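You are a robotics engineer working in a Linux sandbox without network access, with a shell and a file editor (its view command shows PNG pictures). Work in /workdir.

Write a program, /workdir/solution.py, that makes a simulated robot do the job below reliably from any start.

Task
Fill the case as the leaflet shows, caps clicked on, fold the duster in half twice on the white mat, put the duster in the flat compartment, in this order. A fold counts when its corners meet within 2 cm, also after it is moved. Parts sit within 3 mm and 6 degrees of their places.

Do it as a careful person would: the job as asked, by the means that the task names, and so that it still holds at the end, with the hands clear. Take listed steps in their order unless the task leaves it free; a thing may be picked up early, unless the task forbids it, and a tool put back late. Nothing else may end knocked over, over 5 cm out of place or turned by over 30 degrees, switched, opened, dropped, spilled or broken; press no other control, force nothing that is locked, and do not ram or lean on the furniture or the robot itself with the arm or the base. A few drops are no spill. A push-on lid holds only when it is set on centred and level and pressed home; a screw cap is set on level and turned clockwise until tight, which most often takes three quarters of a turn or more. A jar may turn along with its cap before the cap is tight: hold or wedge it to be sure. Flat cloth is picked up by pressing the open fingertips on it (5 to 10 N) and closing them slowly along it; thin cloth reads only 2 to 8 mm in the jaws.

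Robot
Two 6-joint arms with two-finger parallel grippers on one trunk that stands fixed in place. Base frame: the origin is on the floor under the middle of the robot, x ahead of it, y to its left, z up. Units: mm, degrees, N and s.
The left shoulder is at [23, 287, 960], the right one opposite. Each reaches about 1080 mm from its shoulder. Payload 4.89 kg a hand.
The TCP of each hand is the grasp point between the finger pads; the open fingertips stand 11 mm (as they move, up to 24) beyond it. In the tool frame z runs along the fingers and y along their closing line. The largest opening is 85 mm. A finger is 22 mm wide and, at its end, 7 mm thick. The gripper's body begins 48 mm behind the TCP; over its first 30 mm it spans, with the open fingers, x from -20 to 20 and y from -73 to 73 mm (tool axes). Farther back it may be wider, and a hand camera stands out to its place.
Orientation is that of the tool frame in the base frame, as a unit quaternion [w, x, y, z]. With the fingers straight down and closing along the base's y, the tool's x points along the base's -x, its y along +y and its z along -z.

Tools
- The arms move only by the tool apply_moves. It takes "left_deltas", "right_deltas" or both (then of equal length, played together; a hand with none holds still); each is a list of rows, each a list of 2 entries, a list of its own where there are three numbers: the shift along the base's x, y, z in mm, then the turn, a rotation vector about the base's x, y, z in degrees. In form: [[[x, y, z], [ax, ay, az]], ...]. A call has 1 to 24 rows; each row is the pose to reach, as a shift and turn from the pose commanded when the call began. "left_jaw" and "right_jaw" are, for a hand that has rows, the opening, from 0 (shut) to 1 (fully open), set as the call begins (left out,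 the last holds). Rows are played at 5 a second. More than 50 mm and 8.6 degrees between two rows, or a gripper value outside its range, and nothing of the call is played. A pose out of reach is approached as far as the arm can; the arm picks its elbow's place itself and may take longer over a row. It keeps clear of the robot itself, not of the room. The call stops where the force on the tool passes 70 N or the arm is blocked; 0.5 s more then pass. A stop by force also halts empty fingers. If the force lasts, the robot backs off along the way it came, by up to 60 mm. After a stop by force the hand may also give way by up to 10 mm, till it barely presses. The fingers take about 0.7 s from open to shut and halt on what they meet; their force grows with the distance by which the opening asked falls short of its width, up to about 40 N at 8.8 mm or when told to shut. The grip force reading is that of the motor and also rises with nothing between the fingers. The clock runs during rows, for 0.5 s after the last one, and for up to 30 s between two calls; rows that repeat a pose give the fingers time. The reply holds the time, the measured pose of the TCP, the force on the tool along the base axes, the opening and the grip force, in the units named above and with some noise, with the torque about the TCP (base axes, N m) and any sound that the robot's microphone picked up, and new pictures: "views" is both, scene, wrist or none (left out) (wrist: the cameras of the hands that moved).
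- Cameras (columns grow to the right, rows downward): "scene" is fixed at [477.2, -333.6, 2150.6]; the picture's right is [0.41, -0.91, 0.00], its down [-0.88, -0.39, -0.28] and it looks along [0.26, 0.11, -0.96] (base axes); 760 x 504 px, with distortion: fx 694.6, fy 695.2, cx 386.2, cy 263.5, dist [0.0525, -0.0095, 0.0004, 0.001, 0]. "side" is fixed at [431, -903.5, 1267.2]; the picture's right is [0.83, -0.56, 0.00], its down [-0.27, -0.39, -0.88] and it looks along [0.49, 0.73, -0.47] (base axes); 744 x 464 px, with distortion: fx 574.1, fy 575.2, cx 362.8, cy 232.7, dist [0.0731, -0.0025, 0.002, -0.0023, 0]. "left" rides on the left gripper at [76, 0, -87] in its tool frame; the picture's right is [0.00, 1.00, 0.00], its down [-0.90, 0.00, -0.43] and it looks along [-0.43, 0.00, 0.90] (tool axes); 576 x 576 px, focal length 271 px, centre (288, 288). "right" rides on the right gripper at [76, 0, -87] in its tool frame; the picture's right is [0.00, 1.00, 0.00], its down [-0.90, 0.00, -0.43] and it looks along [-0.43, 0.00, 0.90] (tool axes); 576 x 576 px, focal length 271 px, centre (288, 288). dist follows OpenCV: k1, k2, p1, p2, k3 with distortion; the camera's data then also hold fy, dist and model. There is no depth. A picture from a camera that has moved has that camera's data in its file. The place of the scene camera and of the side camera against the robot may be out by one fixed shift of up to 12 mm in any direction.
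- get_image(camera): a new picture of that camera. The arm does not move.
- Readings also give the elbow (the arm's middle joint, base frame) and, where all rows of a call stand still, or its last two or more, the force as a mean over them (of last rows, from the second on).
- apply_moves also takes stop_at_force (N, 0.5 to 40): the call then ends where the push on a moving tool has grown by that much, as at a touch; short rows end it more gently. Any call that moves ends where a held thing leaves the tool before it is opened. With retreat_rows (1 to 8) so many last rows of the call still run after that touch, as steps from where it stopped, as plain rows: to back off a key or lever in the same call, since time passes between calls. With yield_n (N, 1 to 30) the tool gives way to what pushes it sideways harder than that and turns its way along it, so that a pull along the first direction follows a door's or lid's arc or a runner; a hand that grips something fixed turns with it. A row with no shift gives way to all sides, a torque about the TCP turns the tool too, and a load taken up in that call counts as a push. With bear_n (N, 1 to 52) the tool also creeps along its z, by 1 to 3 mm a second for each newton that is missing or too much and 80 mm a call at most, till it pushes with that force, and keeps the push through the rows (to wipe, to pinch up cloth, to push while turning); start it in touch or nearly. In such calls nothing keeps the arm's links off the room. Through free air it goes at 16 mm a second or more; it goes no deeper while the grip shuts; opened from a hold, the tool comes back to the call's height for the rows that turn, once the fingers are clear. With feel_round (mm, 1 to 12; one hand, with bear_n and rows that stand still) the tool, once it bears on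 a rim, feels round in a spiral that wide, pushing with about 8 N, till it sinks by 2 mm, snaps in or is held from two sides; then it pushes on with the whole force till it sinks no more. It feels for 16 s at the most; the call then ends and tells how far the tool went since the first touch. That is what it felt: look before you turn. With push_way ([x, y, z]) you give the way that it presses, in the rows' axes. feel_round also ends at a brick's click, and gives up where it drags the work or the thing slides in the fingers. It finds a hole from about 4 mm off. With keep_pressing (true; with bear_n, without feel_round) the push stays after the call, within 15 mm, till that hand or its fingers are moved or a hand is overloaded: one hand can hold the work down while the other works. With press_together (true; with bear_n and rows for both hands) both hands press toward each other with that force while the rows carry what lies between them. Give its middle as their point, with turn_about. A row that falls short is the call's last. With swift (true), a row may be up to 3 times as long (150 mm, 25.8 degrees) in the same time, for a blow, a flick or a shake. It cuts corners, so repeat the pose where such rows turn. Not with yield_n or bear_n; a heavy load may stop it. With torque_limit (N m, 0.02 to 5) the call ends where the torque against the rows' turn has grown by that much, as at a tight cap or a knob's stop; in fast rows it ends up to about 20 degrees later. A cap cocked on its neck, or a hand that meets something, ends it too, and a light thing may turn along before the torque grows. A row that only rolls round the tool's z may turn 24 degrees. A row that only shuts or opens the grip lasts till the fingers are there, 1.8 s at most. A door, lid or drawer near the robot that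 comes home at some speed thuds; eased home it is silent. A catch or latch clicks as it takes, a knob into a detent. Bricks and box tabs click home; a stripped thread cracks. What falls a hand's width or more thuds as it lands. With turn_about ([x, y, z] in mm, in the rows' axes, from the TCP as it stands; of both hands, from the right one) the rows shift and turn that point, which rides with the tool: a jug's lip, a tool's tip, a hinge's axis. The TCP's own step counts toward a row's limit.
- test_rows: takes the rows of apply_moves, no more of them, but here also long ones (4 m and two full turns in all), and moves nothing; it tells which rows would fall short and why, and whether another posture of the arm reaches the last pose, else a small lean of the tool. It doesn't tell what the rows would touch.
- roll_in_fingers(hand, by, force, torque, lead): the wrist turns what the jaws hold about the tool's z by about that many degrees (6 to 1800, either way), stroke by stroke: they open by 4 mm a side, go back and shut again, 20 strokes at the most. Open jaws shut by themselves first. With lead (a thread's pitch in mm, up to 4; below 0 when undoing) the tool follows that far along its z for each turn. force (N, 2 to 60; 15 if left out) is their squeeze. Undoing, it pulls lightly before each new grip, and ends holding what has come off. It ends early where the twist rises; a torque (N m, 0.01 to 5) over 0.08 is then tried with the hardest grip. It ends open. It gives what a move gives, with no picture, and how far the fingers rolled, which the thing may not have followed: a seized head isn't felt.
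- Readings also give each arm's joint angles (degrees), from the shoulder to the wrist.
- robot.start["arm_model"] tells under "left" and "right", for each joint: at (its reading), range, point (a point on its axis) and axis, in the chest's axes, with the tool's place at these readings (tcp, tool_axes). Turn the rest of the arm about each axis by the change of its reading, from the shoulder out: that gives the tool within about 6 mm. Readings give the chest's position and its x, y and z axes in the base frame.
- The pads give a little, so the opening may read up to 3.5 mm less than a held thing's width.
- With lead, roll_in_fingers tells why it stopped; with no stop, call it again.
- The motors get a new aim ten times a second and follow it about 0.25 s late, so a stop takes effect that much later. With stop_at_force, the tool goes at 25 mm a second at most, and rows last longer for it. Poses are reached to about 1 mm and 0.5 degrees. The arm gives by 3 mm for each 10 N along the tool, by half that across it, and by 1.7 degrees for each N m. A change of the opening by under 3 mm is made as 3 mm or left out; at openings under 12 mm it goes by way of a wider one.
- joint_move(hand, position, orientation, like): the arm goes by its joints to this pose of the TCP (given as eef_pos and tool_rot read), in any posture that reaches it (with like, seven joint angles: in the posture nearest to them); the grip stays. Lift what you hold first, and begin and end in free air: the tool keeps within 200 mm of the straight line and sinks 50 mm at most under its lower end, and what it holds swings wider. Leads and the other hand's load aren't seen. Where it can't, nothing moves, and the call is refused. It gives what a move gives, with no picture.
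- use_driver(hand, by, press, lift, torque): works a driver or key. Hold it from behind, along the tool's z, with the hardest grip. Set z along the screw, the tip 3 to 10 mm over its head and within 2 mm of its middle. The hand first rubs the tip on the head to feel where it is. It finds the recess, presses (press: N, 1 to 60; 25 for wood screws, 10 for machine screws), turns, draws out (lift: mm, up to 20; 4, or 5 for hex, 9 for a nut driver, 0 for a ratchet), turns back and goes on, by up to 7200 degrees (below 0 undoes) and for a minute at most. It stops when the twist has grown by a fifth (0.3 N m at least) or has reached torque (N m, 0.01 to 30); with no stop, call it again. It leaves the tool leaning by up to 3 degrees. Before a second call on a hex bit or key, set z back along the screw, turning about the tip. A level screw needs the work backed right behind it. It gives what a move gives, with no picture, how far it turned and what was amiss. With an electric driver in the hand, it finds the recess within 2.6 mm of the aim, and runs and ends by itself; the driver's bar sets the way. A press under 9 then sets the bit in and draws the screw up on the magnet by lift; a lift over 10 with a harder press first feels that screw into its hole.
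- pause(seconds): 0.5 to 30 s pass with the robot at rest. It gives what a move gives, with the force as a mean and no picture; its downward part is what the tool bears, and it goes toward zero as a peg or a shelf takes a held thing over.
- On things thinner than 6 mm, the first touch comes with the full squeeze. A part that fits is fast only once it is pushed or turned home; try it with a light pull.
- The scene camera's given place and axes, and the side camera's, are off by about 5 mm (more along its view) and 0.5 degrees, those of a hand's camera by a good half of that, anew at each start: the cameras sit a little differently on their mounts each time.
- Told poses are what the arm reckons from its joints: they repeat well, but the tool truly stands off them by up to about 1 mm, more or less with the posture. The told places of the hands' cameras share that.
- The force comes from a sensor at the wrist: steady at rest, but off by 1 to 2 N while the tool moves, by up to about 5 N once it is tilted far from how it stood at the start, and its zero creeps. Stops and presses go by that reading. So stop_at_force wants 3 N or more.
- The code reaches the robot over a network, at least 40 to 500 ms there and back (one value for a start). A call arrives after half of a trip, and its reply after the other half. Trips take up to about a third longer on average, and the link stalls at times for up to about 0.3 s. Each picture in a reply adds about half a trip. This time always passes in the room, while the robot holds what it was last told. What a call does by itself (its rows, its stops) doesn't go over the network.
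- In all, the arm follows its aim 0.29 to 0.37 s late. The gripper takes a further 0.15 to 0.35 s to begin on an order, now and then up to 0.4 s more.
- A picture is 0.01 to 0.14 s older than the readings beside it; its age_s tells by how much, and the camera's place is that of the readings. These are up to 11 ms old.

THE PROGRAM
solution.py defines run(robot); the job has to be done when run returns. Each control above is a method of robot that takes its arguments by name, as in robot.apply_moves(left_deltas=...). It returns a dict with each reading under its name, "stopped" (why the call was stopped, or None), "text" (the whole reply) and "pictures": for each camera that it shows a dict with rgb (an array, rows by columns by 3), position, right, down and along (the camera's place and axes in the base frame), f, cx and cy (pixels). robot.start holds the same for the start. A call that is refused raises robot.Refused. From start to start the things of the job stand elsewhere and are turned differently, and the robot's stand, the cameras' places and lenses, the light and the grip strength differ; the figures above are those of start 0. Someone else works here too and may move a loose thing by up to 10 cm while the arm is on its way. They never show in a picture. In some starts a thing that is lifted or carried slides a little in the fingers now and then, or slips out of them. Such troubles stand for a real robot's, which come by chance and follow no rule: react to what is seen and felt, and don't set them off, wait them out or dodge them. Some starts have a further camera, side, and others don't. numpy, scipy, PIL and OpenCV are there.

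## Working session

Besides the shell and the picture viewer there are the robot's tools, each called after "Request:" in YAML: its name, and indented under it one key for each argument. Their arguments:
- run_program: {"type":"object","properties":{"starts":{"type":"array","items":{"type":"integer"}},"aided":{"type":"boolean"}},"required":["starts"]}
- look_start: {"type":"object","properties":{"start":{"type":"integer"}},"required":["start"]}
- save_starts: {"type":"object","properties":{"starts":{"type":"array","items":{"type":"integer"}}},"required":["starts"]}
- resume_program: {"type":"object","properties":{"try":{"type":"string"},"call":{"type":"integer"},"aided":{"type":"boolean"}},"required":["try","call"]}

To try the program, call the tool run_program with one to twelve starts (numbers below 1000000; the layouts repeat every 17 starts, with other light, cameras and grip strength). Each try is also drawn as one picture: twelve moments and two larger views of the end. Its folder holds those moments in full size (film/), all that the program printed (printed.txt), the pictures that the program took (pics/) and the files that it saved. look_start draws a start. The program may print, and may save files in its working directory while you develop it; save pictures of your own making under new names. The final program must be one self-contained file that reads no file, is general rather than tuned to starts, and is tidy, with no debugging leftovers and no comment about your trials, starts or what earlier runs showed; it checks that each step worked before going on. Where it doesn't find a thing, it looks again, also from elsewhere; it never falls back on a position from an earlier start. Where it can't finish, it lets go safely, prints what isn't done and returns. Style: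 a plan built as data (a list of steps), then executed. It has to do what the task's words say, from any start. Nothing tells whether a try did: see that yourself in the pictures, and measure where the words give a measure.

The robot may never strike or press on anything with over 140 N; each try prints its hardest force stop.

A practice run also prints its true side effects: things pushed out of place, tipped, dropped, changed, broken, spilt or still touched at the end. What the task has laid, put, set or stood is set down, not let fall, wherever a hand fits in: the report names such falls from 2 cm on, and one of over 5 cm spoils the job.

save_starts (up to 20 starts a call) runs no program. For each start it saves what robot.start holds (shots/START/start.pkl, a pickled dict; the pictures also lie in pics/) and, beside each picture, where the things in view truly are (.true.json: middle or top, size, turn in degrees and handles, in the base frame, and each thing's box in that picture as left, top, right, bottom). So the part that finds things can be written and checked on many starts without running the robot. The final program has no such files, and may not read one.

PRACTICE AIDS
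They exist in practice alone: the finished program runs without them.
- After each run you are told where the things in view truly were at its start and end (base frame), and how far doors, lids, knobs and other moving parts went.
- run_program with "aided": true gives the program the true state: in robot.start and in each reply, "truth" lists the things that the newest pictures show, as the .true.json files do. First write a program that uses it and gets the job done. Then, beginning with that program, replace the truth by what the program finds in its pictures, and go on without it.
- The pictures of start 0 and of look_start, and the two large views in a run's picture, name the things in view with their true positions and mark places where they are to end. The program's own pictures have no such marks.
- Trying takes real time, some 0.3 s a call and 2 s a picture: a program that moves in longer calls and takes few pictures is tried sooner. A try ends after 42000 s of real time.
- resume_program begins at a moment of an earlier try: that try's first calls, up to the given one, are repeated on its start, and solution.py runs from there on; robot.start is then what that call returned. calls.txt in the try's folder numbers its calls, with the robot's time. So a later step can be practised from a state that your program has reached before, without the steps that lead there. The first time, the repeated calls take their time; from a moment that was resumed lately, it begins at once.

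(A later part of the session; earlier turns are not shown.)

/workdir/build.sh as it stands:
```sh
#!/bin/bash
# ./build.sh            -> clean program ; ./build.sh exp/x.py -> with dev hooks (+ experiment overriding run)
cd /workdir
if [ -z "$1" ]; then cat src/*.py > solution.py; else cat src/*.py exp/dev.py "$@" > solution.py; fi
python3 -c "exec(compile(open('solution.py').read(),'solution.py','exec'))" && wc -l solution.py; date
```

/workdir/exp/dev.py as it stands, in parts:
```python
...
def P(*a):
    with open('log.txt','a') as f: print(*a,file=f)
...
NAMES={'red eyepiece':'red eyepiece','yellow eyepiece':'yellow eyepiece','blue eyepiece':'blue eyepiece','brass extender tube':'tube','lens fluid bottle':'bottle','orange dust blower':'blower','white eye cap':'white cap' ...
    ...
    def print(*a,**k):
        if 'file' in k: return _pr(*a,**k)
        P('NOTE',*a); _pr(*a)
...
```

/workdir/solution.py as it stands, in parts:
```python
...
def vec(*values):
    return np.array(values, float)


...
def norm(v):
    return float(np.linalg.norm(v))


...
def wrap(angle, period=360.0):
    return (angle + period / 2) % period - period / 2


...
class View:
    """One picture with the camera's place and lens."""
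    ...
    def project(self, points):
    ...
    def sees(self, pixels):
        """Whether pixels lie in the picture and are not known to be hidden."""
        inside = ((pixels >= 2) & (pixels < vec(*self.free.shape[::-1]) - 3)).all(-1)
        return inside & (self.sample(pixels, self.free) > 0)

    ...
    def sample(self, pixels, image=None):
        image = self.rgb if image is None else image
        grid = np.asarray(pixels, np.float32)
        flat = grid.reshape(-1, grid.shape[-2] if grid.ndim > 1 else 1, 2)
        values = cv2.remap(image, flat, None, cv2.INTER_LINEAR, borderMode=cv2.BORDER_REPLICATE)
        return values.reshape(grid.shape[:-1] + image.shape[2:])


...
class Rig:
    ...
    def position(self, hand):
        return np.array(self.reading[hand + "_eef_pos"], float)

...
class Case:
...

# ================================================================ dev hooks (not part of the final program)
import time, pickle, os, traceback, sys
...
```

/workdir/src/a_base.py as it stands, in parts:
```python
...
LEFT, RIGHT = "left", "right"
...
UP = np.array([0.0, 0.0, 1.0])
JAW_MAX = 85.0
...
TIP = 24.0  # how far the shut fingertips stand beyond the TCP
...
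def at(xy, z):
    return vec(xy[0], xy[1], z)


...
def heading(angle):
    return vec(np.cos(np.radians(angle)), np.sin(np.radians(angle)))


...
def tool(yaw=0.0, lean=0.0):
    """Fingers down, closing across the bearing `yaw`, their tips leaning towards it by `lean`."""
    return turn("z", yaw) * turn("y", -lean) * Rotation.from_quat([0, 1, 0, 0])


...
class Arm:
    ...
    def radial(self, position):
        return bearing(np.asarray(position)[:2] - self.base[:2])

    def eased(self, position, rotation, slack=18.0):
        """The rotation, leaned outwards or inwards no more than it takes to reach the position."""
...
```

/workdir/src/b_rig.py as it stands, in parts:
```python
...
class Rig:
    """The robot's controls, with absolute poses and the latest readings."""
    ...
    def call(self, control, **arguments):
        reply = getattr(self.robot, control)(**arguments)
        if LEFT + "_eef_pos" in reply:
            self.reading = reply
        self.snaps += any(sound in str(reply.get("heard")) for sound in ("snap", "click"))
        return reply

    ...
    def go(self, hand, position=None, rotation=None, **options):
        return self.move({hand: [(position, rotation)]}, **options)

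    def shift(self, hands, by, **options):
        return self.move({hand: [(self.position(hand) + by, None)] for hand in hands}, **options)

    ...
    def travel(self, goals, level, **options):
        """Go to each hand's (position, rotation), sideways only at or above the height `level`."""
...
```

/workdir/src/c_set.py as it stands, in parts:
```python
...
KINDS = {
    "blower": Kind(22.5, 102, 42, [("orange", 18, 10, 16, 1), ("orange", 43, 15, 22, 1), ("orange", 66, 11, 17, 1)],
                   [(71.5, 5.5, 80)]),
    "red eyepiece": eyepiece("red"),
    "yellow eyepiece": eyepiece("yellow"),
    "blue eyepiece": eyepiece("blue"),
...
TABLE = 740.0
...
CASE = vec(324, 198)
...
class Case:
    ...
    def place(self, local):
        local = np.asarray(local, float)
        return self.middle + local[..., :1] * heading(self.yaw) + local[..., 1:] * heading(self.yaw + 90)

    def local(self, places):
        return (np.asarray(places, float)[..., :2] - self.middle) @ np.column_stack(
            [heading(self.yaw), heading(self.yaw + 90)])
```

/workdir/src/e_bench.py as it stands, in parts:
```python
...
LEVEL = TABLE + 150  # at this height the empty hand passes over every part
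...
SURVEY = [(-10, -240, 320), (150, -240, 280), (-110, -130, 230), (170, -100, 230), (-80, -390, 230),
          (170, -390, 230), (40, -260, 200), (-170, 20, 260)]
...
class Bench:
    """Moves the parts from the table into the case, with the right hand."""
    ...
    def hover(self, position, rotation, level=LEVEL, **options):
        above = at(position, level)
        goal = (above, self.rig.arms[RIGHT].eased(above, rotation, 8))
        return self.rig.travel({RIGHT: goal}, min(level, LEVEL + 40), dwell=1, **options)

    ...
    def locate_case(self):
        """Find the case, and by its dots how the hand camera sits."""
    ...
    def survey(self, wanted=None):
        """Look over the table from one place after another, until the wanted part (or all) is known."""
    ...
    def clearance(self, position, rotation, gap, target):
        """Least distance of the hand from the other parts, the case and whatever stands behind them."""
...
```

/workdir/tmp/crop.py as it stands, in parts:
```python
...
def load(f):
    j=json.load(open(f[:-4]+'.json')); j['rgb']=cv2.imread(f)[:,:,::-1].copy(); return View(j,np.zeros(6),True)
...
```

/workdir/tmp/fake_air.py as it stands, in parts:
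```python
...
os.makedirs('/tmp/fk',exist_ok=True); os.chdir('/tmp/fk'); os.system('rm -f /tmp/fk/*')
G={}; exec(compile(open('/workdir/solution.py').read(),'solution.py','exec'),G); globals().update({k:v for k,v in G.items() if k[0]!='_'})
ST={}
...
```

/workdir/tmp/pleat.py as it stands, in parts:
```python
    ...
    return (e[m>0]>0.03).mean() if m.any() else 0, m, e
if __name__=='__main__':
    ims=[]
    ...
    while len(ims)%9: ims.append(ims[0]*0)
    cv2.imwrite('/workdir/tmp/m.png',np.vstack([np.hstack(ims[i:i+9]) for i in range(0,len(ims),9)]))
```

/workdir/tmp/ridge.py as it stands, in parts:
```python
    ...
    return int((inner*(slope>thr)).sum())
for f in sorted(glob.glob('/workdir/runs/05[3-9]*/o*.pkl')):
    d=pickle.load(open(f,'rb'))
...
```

```bash
cd /workdir; cat src/d_vision.py; python3 - <<'E'
import pickle
st=pickle.load(open('/workdir/shots/1/start.pkl','rb')); print(st['arm_model']['right']['range'], st['arm_model']['right']['at'])
E
ls runs/065_start38/pics | tr '\n' ' '
```

```text
# ---------------------------------------------------------------- finding things

def colours(view):
    """Soft masks of the colours that tell the things apart."""
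    blurred = cv2.GaussianBlur(view.rgb.astype(np.float32) / 255, (0, 0), 0.5)
    hue, sat, value = np.moveaxis(cv2.cvtColor(blurred, cv2.COLOR_RGB2HSV), -1, 0)

    def hued(middle, half, least):
        return (ramp(np.abs(wrap(hue - middle)), half + 5, half) * ramp(sat, least - 0.1, least)
                * ramp(value, 0.08, 0.16))

    teal = hued(182, 16, 0.3)
    table = cv2.blur(teal * value, (121, 121)) / (cv2.blur(teal, (121, 121)) + 1e-3) + 1e-3
    light = ramp(value / table, 1.12, 1.35)
    grey = ramp(sat, 0.28, 0.16)
    return {"red": hued(351, 16, 0.3), "orange": hued(18, 6, 0.55), "yellow": hued(48, 14, 0.3),
            "green": hued(131, 16, 0.35), "blue": hued(223, 12, 0.35), "lens": hued(233, 11, 0.25),
            "teal": teal * light, "table": teal * (1 - light), "grey": grey,
            "white": grey * ramp(value, 0.35, 0.5), "dark": ramp(value, 0.45, 0.3) * ramp(sat, 0.55, 0.4),
            "purple": hued(278, 33, 0.22)}


def mask_of(masks, names):
    """The mask of any of the named colours, or after "not" of none of them."""
    mask = np.minimum(sum(masks[name] for name in names.split() if name != "not"), 1)
    return 1 - mask if names.startswith("not") else mask


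def oblong_mean(plan, mask, inner, outer):
    """For each cell, the mean of a mask between two rectangles (half sizes in mm) round it."""
    sizes = [2 * np.round(np.broadcast_to(half, 2) / plan.scale).astype(int) + 1 for half in (inner, outer)]
    small, large = (cv2.boxFilter(plan.of(mask), -1, size.tolist(), normalize=False,
                                  borderType=cv2.BORDER_CONSTANT) for size in sizes)
    return (large - small) / (sizes[1].prod() - sizes[0].prod())


def find_mat(view, middle, half, scale):
    """The middle of the white mat, or None."""
    masks, plan = colours(view), Plan(view, middle, half, TABLE + 2, scale)
    score = (oblong_mean(plan, mask_of(masks, "white purple"), 0, MAT / 2 - 2)
             * oblong_mean(plan, mask_of(masks, "table teal"), MAT / 2, MAT / 2 + 20)
             * ramp(oblong_mean(plan, masks["purple"], 0, MAT / 2), 0.01, 0.04))
    found = plan.peaks(score, 0.25, MAT, 1)
    return found[0][1] if found else None


def guess_case(view, middle, half):
    """Places where the case may lie, the likeliest first."""
    masks, plan = colours(view), Plan(view, middle, half, RIM, 6)
    score = (oblong_mean(plan, mask_of(masks, "grey dark"), 0, CASE / 2 - 10)
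             * oblong_mean(plan, mask_of(masks, "table teal"), CASE / 2, CASE / 2 + 30))
    return [place for _, place in plan.peaks(score, 0.15, 200, 3)]


def find_dots(view, middle, half):
    """Pixels of the case's coloured dots within `half` mm of a place; two of the three will do."""
    masks, plan = colours(view), Plan(view, middle, half, RIM)
    around = plan.ring_mean(masks["grey"], 7, 9)
    whole = plan.ring_mean(view.free, 0, 7) > 0.99
    spots = {name: plan.peaks(plan.ring_mean(masks[name], 0, 4) * around * whole, 0.3, 10, 4) for name in DOTS}
    best = (0, {})
    for names in [tuple(DOTS), *itertools.combinations(DOTS, 2)]:
        for chosen in itertools.product(*(spots[name] for name in names)):
            places = {name: place for name, (_, place) in zip(names, chosen)}
            case = Case.through(places)
            if abs(case.yaw) < 60 and all(norm(case.place(DOTS[n]) - places[n]) < 3 for n in names):
                best = max(best, (sum(score for score, _ in chosen), places), key=lambda b: b[0])
    pixels = {}
    for name, place in best[1].items():
        close = Plan(view, place, 8, RIM, 0.25)
        chroma = np.ptp(close.rgb, axis=-1)
        moments = cv2.moments(ramp(chroma, 0.3 * chroma.max(), 0.7 * chroma.max()))
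        cell = vec(moments["m10"], moments["m01"]) / moments["m00"]
        pixels[name] = view.project(at(close.place(cell), RIM))
    return pixels


def case_from(view, dots):
    return Case.through({name: view.on_plane(pixel, RIM)[:2] for name, pixel in dots.items()})


def mat_edges(view, middle):
    """(outward bearing, pixel) for points on the edges of the mat that lies about the given place."""
    masks, found = colours(view), []
    images = (masks["white"], mask_of(masks, "table teal"), view.rgb[..., 0].astype(np.float32))
    depths = np.arange(-45, 45, 0.5)
    for angle, along in itertools.product((0, 90, 180, 270), range(-135, 136, 15)):
        places = middle + (MAT / 2 + depths[:, None]) * heading(angle) + along * heading(angle + 90)
        pixels = view.project(np.column_stack([places, np.full(len(places), TABLE + 2)]))
        white, table, red = (view.sample(pixels, image) * view.sees(pixels) for image in images)
        step = [white[i - 18:i - 6].mean() * table[i + 6:i + 18].mean() for i in range(18, len(depths) - 18)]
        if max(step) > 0.6:
            i = 18 + int(np.mean(np.flatnonzero(step > 0.9 * max(step))))
            share = ramp(red[i - 12:i + 12], red[i + 12:i + 18].mean(), red[i - 18:i - 12].mean())
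            found.append((angle, pixels[int(round(i - 12.5 + share.sum()))]))
    return found


def fit_mount(sightings, errors, first):
    """How a hand camera truly sits, a thing's measures and the misfit, from (view, marks) at several poses."""
    def misfit(x):
        for view, _ in sightings:
            view.correct(x[:6])
        return np.concatenate([x[:3] / 3, x[3:6] / 0.3] + [errors(*sighting, x[6:]) for sighting in sightings])

    fit = least_squares(misfit, np.r_[np.zeros(6), first], loss="soft_l1", f_scale=2)
    return fit.x[:6], fit.x[6:], float(np.sqrt(np.mean(fit.fun ** 2)))


def dot_errors(view, dots, pose):
    case = Case(pose[:2], pose[2])
    return np.ravel([view.project(at(case.place(DOTS[name]), RIM)) - pixel for name, pixel in dots.items()]) / 0.25


def mat_errors(view, edges, pose):
    angles, pixels = (np.array(column, float) for column in zip(*edges))
    places = view.on_plane(pixels, TABLE + 2)[:, :2] - pose[:2]
    return (places * heading(angles + pose[2]).T).sum(1) - MAT / 2


def likeness(view, masks, name, foot, half):
    """A ground plan, how much each of its cells looks like the part's foot, and where that can be told."""
    score, seen = 1.0, True
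    for names, height, inner, outer, enough in KINDS[name].marks:
        if foot[2] > TABLE and (names == "table" or names.startswith("not")):
            continue
        plan = Plan(view, foot, half, foot[2] + height, 2.0)
        shown = plan.ring_mean(view.free, inner, outer)
        share = plan.ring_mean(mask_of(masks, names), inner, outer) / np.maximum(shown, 0.1)
        score = score * ramp(share, 0, enough)
        seen = seen & (shown > (0.5 if outer > KINDS[name].radius else 0.9))
    return plan, score * seen, seen


def envelope(name, foot):
    """Points round a standing part."""
    kind = KINDS[name]
    ring = (kind.radius + 2) * heading(np.arange(0, 360, 30)).T
    return np.array([foot + at(point, z) for point in ring for z in (0, min(kind.height, 82))])


def edge_lines(name, foot, eye):
    """The lines along which a part shows sharp edges to a camera at `eye`."""
    lines = []
    for height, radius, half in KINDS[name].edges:
        angles = bearing(eye - foot) + np.linspace(-half, half, int(half / 3))
        lines.append(foot + np.column_stack([radius * heading(angles).T, np.full(len(angles), height)]))
    if name == "blower":
        middle, axes = foot + UP * BULB[0], BULB[1]
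        sight = (eye - middle) / axes
        across = unit(np.cross(sight, vec(0.3, 1, 0)))
        circle = heading(np.linspace(0, 360, 90)).T @ np.array([across, np.cross(unit(sight), across)])
        lines.append(middle + axes * (sight / norm(sight) ** 2 + circle * np.sqrt(1 - norm(sight) ** -2)))
    return lines


def fit_part(view, name, foot):
    """The place of a part to a fraction of a millimetre, from its edges and a rough place."""
    image = cv2.GaussianBlur(view.rgb.astype(np.float32), (0, 0), 0.7)
    for step, count in ((0.8, 8), (0.2, 5)):
        lines = edge_lines(name, foot, view.position)
        tangents = np.vstack([np.gradient(view.project(line), axis=0) for line in lines])
        normals = 0.7 * tangents[:, ::-1] * (1, -1) / np.linalg.norm(tangents, axis=1, keepdims=True)
        shifts = step * np.array([(i, j, 0) for i in range(-count, count + 1) for j in range(-count, count + 1)])
        pixels = view.project(np.vstack(lines) + shifts[:, None])
        contrast = np.linalg.norm(view.sample(pixels + normals, image) - view.sample(pixels - normals, image), axis=2)
        foot = foot + shifts[np.sqrt(contrast).mean(1).argmax()]
    return foot[:2]
[[-170.0, 170.0], [-95.0, 112.0], [0.0, 0.0], [2.0, 164.0], [-66.0, 273.0], [-170.0, 170.0], [-175.0, 175.0]] [6.55, 9.25, 0.0, 96.55, 105.94, 90.02, 6.47]
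065_right.json 065_right.png 066_right.json 066_right.png 068_right.json 068_right.png 070_right.json 070_right.png 072_right.json 072_right.png 074_right.json 074_right.png 077_right.json 077_right.png 079_right.json 079_right.png 081_right.json 081_right.png 084_right.json 084_right.png 
```

```bash
cd /workdir && cat > tmp/crop.py <<'E'
import sys,json,glob,numpy as np,cv2
exec(open('/workdir/solution.py').read().split('# ================================================================ dev')[0])
def load(f):
    j=json.load(open(f[:-4]+'.json')); j['rgb']=cv2.imread(f)[:,:,::-1].copy(); return View(j,np.zeros(6),True)
def crop(f,p,h=55):
    v=load(f); q=v.project(vec(*p)); d=norm(vec(*p)-v.position)
    if not v.sees(q[None])[0]: return None
    H=int(h*271/d*1.1); im=cv2.copyMakeBorder(v.rgb,200,200,200,200,0); x,y=(q+200).astype(int)
    im=cv2.resize(im[y-H:y+H,x-H:x+H],(300,300),interpolation=cv2.INTER_CUBIC)[:,:,::-1].copy(); cv2.putText(im,f.split('runs/')[1].replace('start','').replace('pics/','')[:-10],(3,14),0,0.5,(0,255,255),1); return im
if __name__=='__main__':
    ims=[]
    for a in sys.argv[1:]:
        pat,p=a.split('@'); ims+=[i for i in (crop(f,eval(p)) for f in sorted(glob.glob('/workdir/runs/'+pat+'_right.png'))) if i is not None]
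    ims=ims[:24]
    while len(ims)%6: ims.append(ims[0]*0)
    cv2.imwrite('/workdir/tmp/m.png',np.vstack([np.hstack(ims[i:i+6]) for i in range(0,len(ims),6)]))
E
python3 tmp/crop.py '065_start38/pics/*@(653,-233,759)' '064_start40/pics/*[1][0-9][0-9]@(474,-395,759)' '064_start38/pics/0[01]*@(890,-304,779)' '064_start38/pics/01*@(679,-214,780)'  '064_start38/pics/01*@(770,-325,791)'
```

```text
(no output)
```

View /workdir/tmp/m.png

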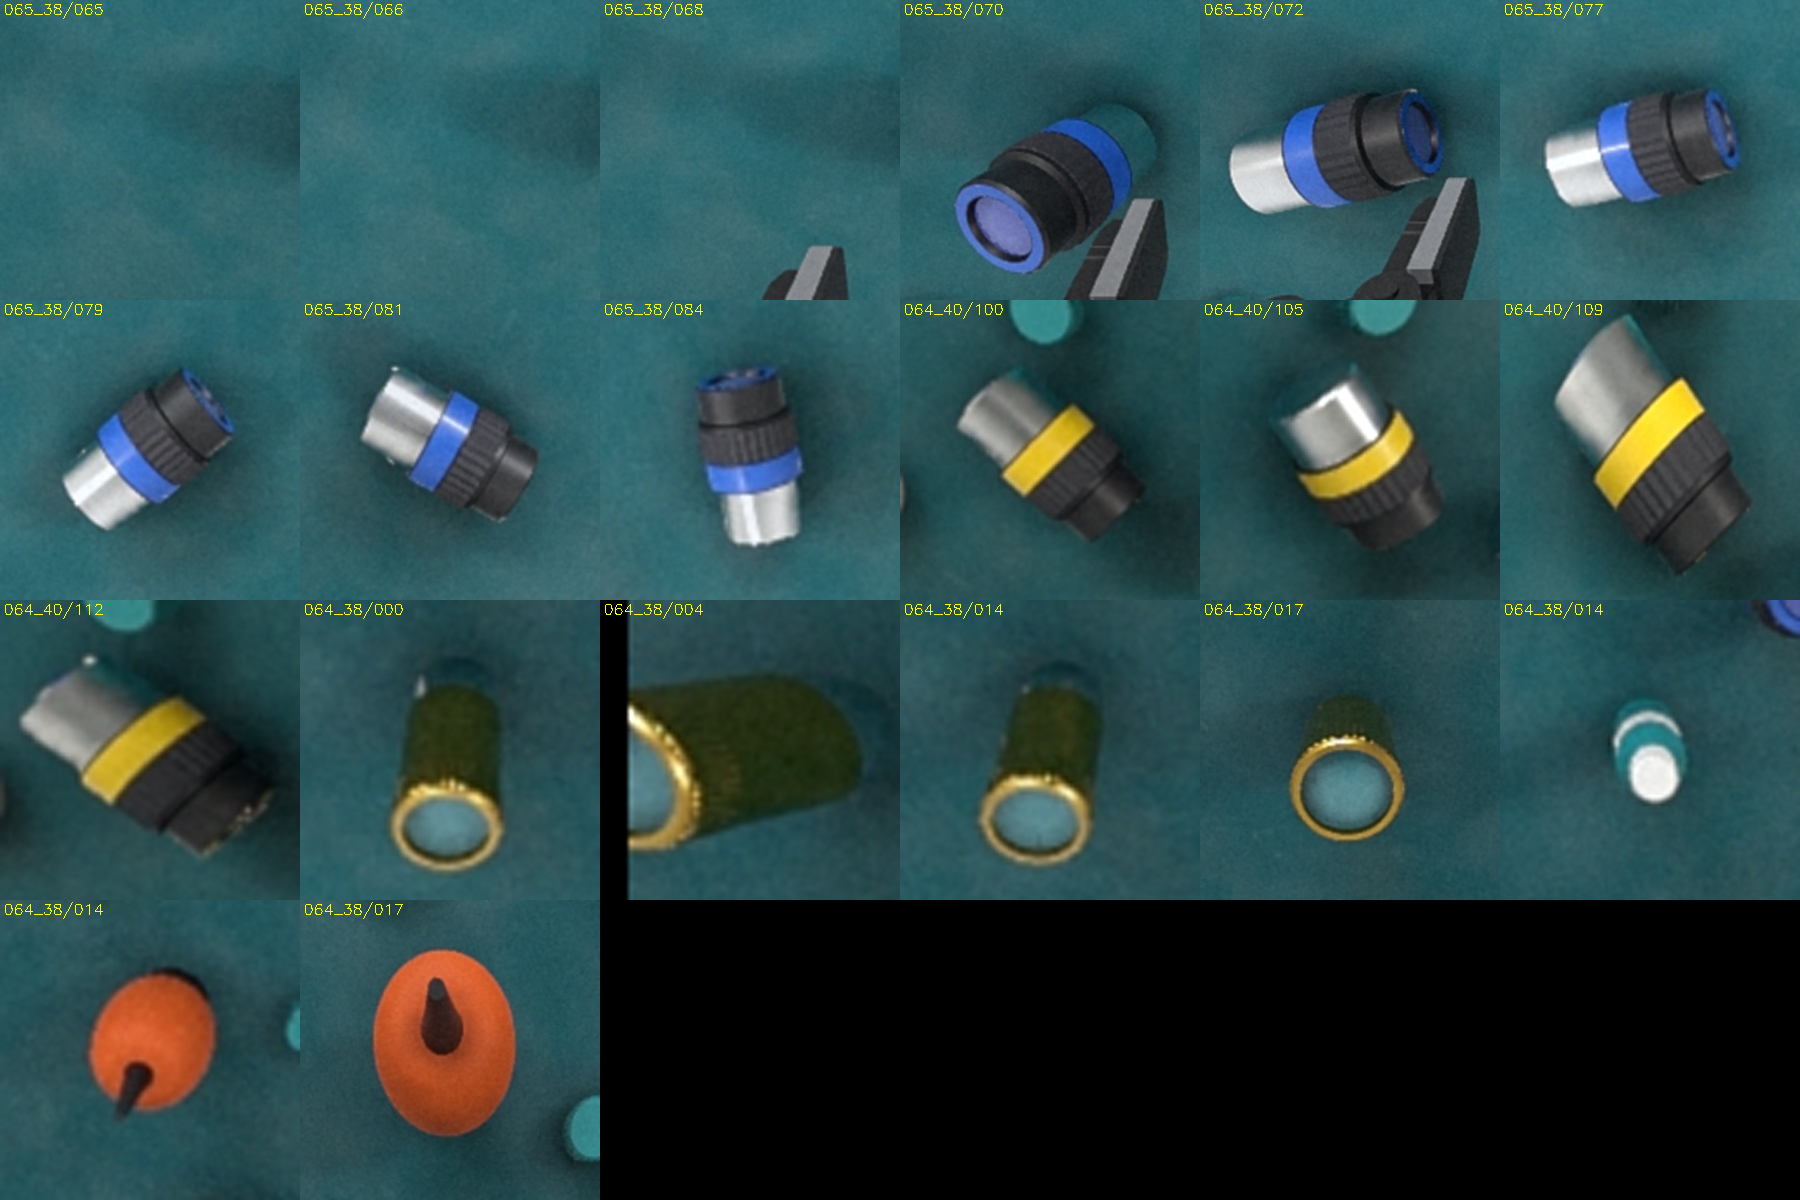

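```bash
cd /workdir && cat > exp/lib3.py <<'E'

def topple(b,name,pick=0):
    rig=b.rig; place=dict(b.loose)[name]; k=KINDS[name]; h=TABLE+min(k.height,72)-12; opts=[]
    for a in range(0,360,20):
        w=heading(a); ps=[]
        for d in (-k.radius-22,22):
            r=rig.arms[RIGHT].eased(at(place+w*d,h+TIP),tool(rig.arms[RIGHT].radial(place))); ps.append((at(place+w*d,h)-r.apply(UP)*TIP,r))
        fall=[place+w*d for d in (45,70,k.height+25)]
        room=min([b.clearance(*p,0,place) for p in ps]+[norm(f-p)-KINDS[n].radius-k.radius for f in fall for n,p in b.loose if p is not place]+[max(np.abs(b.case.local(f))-CASE/2)-k.radius for f in fall]+[b.case.local(f)[0]+150 for f in fall])
        opts.append((min(room,6)+0.01*((a*7+pick*130)%360)/36,a,ps))
    room,a,ps=max(opts,key=lambda o:o[0]); P('NOTE topple',name,a,round(room))
    rig.travel({RIGHT:ps[0]},LEVEL+15,jaw=0); rig.go(RIGHT,*ps[1],step=46,dwell=2); rig.shift([RIGHT],UP*110)
    b.loose=[e for e in b.loose if e[1] is not place]+[('green cap',place+heading(a)*d) for d in (45,75)]
E
cat > exp/x_topple.py <<'E'

def run(robot):
    rig=Rig(robot); b=Bench(rig); b.locate_case(); b.survey()
    for i,n in enumerate(('tube','bottle','blower','red eyepiece','yellow eyepiece')): topple(b,n,i)
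    print('call',DEV['n'],rig.mounts[RIGHT].round(3).tolist(),b.case.middle,b.case.yaw)
    def shot():
        r=rig.call('get_image',camera=RIGHT); pickle.dump(dict(pic=r['pictures'][RIGHT],mount=rig.mounts[RIGHT],truth=r['truth'],case=(b.case.middle,b.case.yaw)),open('t%03d.pkl'%DEV['n'],'wb')); return r['truth']
    T={}
    for x,y,height in SURVEY[:7]:
        b.hover(b.case.place((x,y)),tool(0),TABLE+height,jaw=JAW_MAX); T.update({t['name']:t for t in shot()})
    for n,t in T.items():
        if t.get('tilt',0)>30 and n in NAMES:
            print(t); p=vec(*t['centre'][:2]); b.hover(p,tool(rig.arms[RIGHT].radial(p)),LEVEL+15); shot()
E
./build.sh exp/lib3.py exp/x_topple.py
```

```text
1869 solution.py
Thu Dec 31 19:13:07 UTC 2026
```

Request:
run_program:
  starts: [3,8,10]
  aided: true

```text
start 3: the program ran to its end; ended at 87 s after 51 calls; force stops 0; side effects: none; picture: runs/066_start3/film.png
truly, at the start (base frame, mm): eyepiece case middle [439.0, -255.0, 752.0], turned -91.0 degrees; red eyepiece middle [278.0, -502.0, 771.0], turned 65.0 degrees; yellow eyepiece middle [303.0, -421.0, 771.0], turned 76.0 degrees; blue eyepiece middle [548.0, -505.0, 771.0], turned -3.0 degrees; brass extender tube middle [525.0, -675.0, 779.0], turned 109.0 degrees; lens fluid bottle middle [374.0, -527.0, 780.0], turned -168.0 degrees; orange dust blower middle [556.0, -400.0, 791.0], turned 8.0 degrees; white eye cap middle [278.0, -614.0, 747.0], turned 65.0 degrees; white eye cap middle [421.0, -416.0, 747.0], turned -45.0 degrees; white eye cap middle [537.0, -598.0, 747.0], turned 60.0 degrees; green tube cap middle [354.0, -639.0, 747.0], turned -96.0 degrees; teal bottle cap middle [486.0, -424.0, 747.0], turned -134.0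 degrees; duster middle [394.0, 60.0, 760.0], its own corners [[372.0, 137.0, 743.0], [425.0, 61.0, 743.0], [471.0, -49.0, 747.0], [354.0, 43.0, 743.0]], 25% lying open; white mat top [440.0, 50.0, 742.0], turned -90.0 degrees; flat compartment top [374.0, -253.0, 745.0], turned -91.0 degrees; finned lamp block middle [410.0, -1010.0, 762.0], turned -90.0 degrees
truly, at the end (base frame, mm): eyepiece case middle [439.0, -255.0, 752.0], turned -91.0 degrees; red eyepiece middle [300.0, -539.0, 759.0], turned 31.0 degrees; yellow eyepiece middle [343.0, -406.0, 759.0], turned 110.0 degrees; blue eyepiece middle [548.0, -505.0, 771.0], turned -3.0 degrees; brass extender tube middle [469.0, -685.0, 759.0], turned 101.0 degrees; lens fluid bottle middle [423.0, -545.0, 753.0], turned -111.0 degrees; orange dust blower middle [610.0, -443.0, 762.0], turned 44.0 degrees; white eye cap middle [278.0, -614.0, 747.0], turned 65.0 degrees; white eye cap middle [421.0, -416.0, 747.0], turned -45.0 degrees; white eye cap middle [537.0, -598.0, 747.0], turned 60.0 degrees; green tube cap middle [354.0, -639.0, 747.0], turned -96.0 degrees; teal bottle cap middle [486.0, -424.0, 747.0], turned -134.0 degrees; duster middle [394.0, 60.0, 760.0], its own corners [[372.0, 137.0, 743.0], [425.0, 61.0, 743.0], [471.0, -49.0, 747.0], [354.0, 43.0, 743.0]], 25% lying open; white mat top [440.0, 50.0, 742.0], turned -90.0 degrees; flat compartment top [374.0, -253.0, 745.0], turned -91.0 degrees; eyepiece leaflet middle [787.0, -209.0, 873.0], turned -95.0 degrees
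call 27 [-2.298, -0.418, 4.298, 0.025, 0.044, 0.074] [ 438.32676764 -255.96541876] -1.4061098996742174
{'name': 'red eyepiece', 'centre': [300.0, -539.0, 759.0], 'size': [37.0, 37.0, 62.0], 'yaw': 31.0, 'tilt': 90, 'foot_top_z': [733.0, 784.0]}
{'name': 'yellow eyepiece', 'centre': [343.0, -406.0, 759.0], 'size': [37.0, 37.0, 62.0], 'yaw': 110.0, 'tilt': 90, 'foot_top_z': [733.0, 784.0]}
{'name': 'brass extender tube', 'centre': [469.0, -685.0, 759.0], 'size': [39.0, 39.0, 78.0], 'yaw': 101.0, 'tilt': 90, 'foot_top_z': [737.0, 782.0]}
{'name': 'lens fluid bottle', 'centre': [423.0, -545.0, 753.0], 'size': [26.0, 26.0, 80.0], 'yaw': -111.0, 'tilt': 90, 'foot_top_z': [735.0, 771.0]}
{'name': 'orange dust blower', 'centre': [610.0, -443.0, 762.0], 'size': [45.0, 45.0, 102.0], 'yaw': 44.0, 'tilt': 86, 'foot_top_z': [727.0, 798.0]}

start 8: the program ran to its end; ended at 76 s after 51 calls; force stops 0; side effects: none; picture: runs/066_start8/film.png
truly, at the start (base frame, mm): eyepiece case middle [778.0, -8.0, 752.0], turned -98.0 degrees; red eyepiece middle [693.0, -170.0, 771.0], turned 148.0 degrees; yellow eyepiece middle [942.0, -425.0, 771.0], turned 131.0 degrees; blue eyepiece middle [887.0, -346.0, 771.0], turned 104.0 degrees; brass extender tube middle [955.0, -285.0, 779.0], turned 138.0 degrees; lens fluid bottle middle [837.0, -223.0, 780.0], turned 67.0 degrees; orange dust blower middle [934.0, -205.0, 791.0], turned 51.0 degrees; white eye cap middle [659.0, -235.0, 747.0], turned -163.0 degrees; white eye cap middle [731.0, -316.0, 747.0], turned 76.0 degrees; white eye cap middle [808.0, -393.0, 747.0], turned -76.0 degrees; green tube cap middle [806.0, -300.0, 747.0], turned -114.0 degrees; teal bottle cap middle [830.0, -163.0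, 747.0], turned -12.0 degrees; duster middle [790.0, 306.0, 758.0], its own corners [[768.0, 382.0, 743.0], [790.0, 315.0, 742.0], [845.0, 188.0, 743.0], [824.0, 320.0, 747.0]], 19% lying open; white mat top [790.0, 300.0, 742.0], turned -90.0 degrees; flat compartment top [712.0, 1.0, 745.0], turned -98.0 degrees
truly, at the end (base frame, mm): eyepiece case middle [778.0, -8.0, 752.0], turned -98.0 degrees; red eyepiece middle [653.0, -191.0, 759.0], turned 112.0 degrees; yellow eyepiece middle [1037.0, -447.0, 771.0], turned 162.0 degrees; blue eyepiece middle [887.0, -346.0, 771.0], turned 104.0 degrees; brass extender tube middle [989.0, -331.0, 759.0], turned -144.0 degrees; lens fluid bottle middle [879.0, -254.0, 753.0], turned 53.0 degrees; orange dust blower middle [1001.0, -238.0, 762.0], turned 42.0 degrees; white eye cap middle [659.0, -235.0, 747.0], turned -163.0 degrees; white eye cap middle [731.0, -316.0, 747.0], turned 76.0 degrees; white eye cap middle [808.0, -393.0, 747.0], turned -76.0 degrees; green tube cap middle [806.0, -300.0, 747.0], turned -114.0 degrees; teal bottle cap middle [830.0, -163.0, 747.0], turned -12.0 degrees; duster middle [790.0, 306.0, 758.0], its own corners [[768.0, 382.0, 743.0], [790.0, 315.0, 742.0], [845.0, 188.0, 743.0], [824.0, 320.0, 747.0]], 19% lying open; white mat top [790.0, 300.0, 742.0], turned -90.0 degrees; flat compartment top [712.0, 1.0, 745.0], turned -98.0 degrees; eyepiece leaflet middle [1124.0, 73.0, 873.0], turned -100.0 degrees
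call 29 [-1.929, -0.118, -1.052, 0.003, -0.042, 0.254] [778.29587933  -9.6914605 ] -7.865519152990719
{'name': 'red eyepiece', 'centre': [653.0, -191.0, 759.0], 'size': [37.0, 37.0, 62.0], 'yaw': 112.0, 'tilt': 90, 'foot_top_z': [734.0, 783.0]}
{'name': 'brass extender tube', 'centre': [989.0, -331.0, 759.0], 'size': [39.0, 39.0, 78.0], 'yaw': -144.0, 'tilt': 90, 'foot_top_z': [737.0, 782.0]}
{'name': 'lens fluid bottle', 'centre': [879.0, -254.0, 753.0], 'size': [26.0, 26.0, 80.0], 'yaw': 53.0, 'tilt': 90, 'foot_top_z': [737.0, 769.0]}
{'name': 'orange dust blower', 'centre': [1001.0, -238.0, 762.0], 'size': [45.0, 45.0, 102.0], 'yaw': 42.0, 'tilt': 86, 'foot_top_z': [727.0, 798.0]}

start 10: the program ran to its end; ended at 75 s after 51 calls; force stops 0; side effects: none; picture: runs/066_start10/film.png
truly, at the start (base frame, mm): eyepiece case middle [785.0, -162.0, 752.0], turned -90.0 degrees; red eyepiece middle [930.0, -386.0, 771.0], turned 65.0 degrees; yellow eyepiece middle [661.0, -308.0, 771.0], turned -5.0 degrees; blue eyepiece middle [703.0, -570.0, 771.0], turned 89.0 degrees; brass extender tube middle [857.0, -371.0, 779.0], turned -101.0 degrees; lens fluid bottle middle [814.0, -453.0, 780.0], turned -164.0 degrees; orange dust blower middle [783.0, -373.0, 791.0], turned 38.0 degrees; white eye cap middle [751.0, -495.0, 747.0], turned 127.0 degrees; white eye cap middle [836.0, -548.0, 747.0], turned -102.0 degrees; white eye cap middle [690.0, -380.0, 747.0], turned 172.0 degrees; green tube cap middle [630.0, -485.0, 747.0], turned 118.0 degrees; teal bottle cap middle [591.0, -547.0, 747.0], turned 75.0 degrees; duster middle [702.0, 163.0, 757.0], its own corners [[712.0, 248.0, 743.0], [718.0, 173.0, 742.0], [721.0, 38.0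, 743.0], [657.0, 149.0, 754.0]], 20% lying open; white mat top [740.0, 150.0, 742.0], turned -90.0 degrees; flat compartment top [719.0, -161.0, 745.0], turned -90.0 degrees
truly, at the end (base frame, mm): eyepiece case middle [785.0, -162.0, 752.0], turned -90.0 degrees; red eyepiece middle [1006.0, -397.0, 759.0], turned -152.0 degrees; yellow eyepiece middle [707.0, -305.0, 759.0], turned -89.0 degrees; blue eyepiece middle [703.0, -570.0, 771.0], turned 89.0 degrees; brass extender tube middle [893.0, -415.0, 759.0], turned -139.0 degrees; lens fluid bottle middle [863.0, -469.0, 753.0], turned -108.0 degrees; orange dust blower middle [841.0, -335.0, 762.0], turned 115.0 degrees; white eye cap middle [751.0, -495.0, 747.0], turned 127.0 degrees; white eye cap middle [836.0, -548.0, 747.0], turned -102.0 degrees; white eye cap middle [690.0, -380.0, 747.0], turned 172.0 degrees; green tube cap middle [630.0, -485.0, 747.0], turned 118.0 degrees; teal bottle cap middle [591.0, -547.0, 747.0], turned 75.0 degrees; duster middle [702.0, 163.0, 757.0], its own corners [[712.0, 248.0, 743.0], [718.0, 173.0, 742.0], [721.0, 38.0, 743.0], [657.0, 149.0, 754.0]], 20% lying open; white mat top [740.0, 150.0, 742.0], turned -90.0 degrees; flat compartment top [719.0, -161.0, 745.0], turned -90.0 degrees; eyepiece leaflet middle [1086.0, -153.0, 873.0], turned -93.0 degrees
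call 27 [-1.398, 1.29, -2.24, -0.021, -0.438, -0.23] [ 784.45250569 -162.40910313] -0.3698173576134857
{'name': 'red eyepiece', 'centre': [1006.0, -397.0, 759.0], 'size': [37.0, 37.0, 62.0], 'yaw': -152.0, 'tilt': 90, 'foot_top_z': [733.0, 784.0]}
{'name': 'yellow eyepiece', 'centre': [707.0, -305.0, 759.0], 'size': [37.0, 37.0, 62.0], 'yaw': -89.0, 'tilt': 90, 'foot_top_z': [736.0, 781.0]}
{'name': 'brass extender tube', 'centre': [893.0, -415.0, 759.0], 'size': [39.0, 39.0, 78.0], 'yaw': -139.0, 'tilt': 90, 'foot_top_z': [732.0, 787.0]}
{'name': 'lens fluid bottle', 'centre': [863.0, -469.0, 753.0], 'size': [26.0, 26.0, 80.0], 'yaw': -108.0, 'tilt': 90, 'foot_top_z': [735.0, 771.0]}
{'name': 'orange dust blower', 'centre': [841.0, -335.0, 762.0], 'size': [45.0, 45.0, 102.0], 'yaw': 115.0, 'tilt': 86, 'foot_top_z': [731.0, 793.0]}
```

```bash
cd /workdir && cat > tmp/lying.py <<'E'
import sys,glob,pickle,time,numpy as np,cv2
exec(open('/workdir/solution.py').read().split('# ================================================================ dev')[0])
NAMES={'red eyepiece':'red eyepiece','yellow eyepiece':'yellow eyepiece','blue eyepiece':'blue eyepiece','brass extender tube':'tube','lens fluid bottle':'bottle','orange dust blower':'blower'}
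def cases():
    for d in sorted(glob.glob('/workdir/runs/066_*')):
        k=int(d.split('start')[1]); first={}
        import json
        for f in glob.glob('/workdir/shots/%d/pics/*.true.json'%k):
            j=json.load(open(f)); j=j if isinstance(j,list) else next(v for v in j.values() if isinstance(v,list))
            first.update({t['name']:t for t in j})
        ds=[(f,pickle.load(open(f,'rb'))) for f in sorted(glob.glob(d+'/t*.pkl'))]; T={}
        for f,x in ds: T.update({t['name']:t for t in x['truth']})
        L={}
        for n,t in T.items():
            if n in NAMES and t['tilt']>30:
                c=vec(*t['centre']); a=t['yaw']+90
                if n in first and (c[:2]-first[n]['centre'][:2])@heading(a)<0: a-=180
                L[NAMES[n]]=(c,wrap(a))
        for f,x in ds: yield f,View(x['pic'],x['mount'],True),L,Case(*x['case'])
if __name__=='__main__':
    rows={}
    for f,v,L,case in cases():
        for n,(c,a) in L.items():
            if norm(c[:2]-v.position[:2])>0.8*(v.position[2]-TABLE) or not v.sees(v.project(c)[None])[0]: continue
            s,w=np.mgrid[65:-65:-0.5,-32:32:0.5]; r=KINDS[n].radius
            pts=c+s[...,None]*at(heading(a),0)-w[...,None]*at(heading(a+90),0)+UP*0.8*r
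            rows.setdefault(n,[]).append(v.sample(v.project(pts))[:,:,::-1])
    out=[]
    for n,ims in rows.items():
        ims=ims[:14]; out.append(np.hstack(ims+[ims[0]*0]*(14-len(ims))))
    cv2.imwrite('/workdir/tmp/m.png',np.vstack(out))
E
python3 tmp/lying.py
```

```text
(no output)
```

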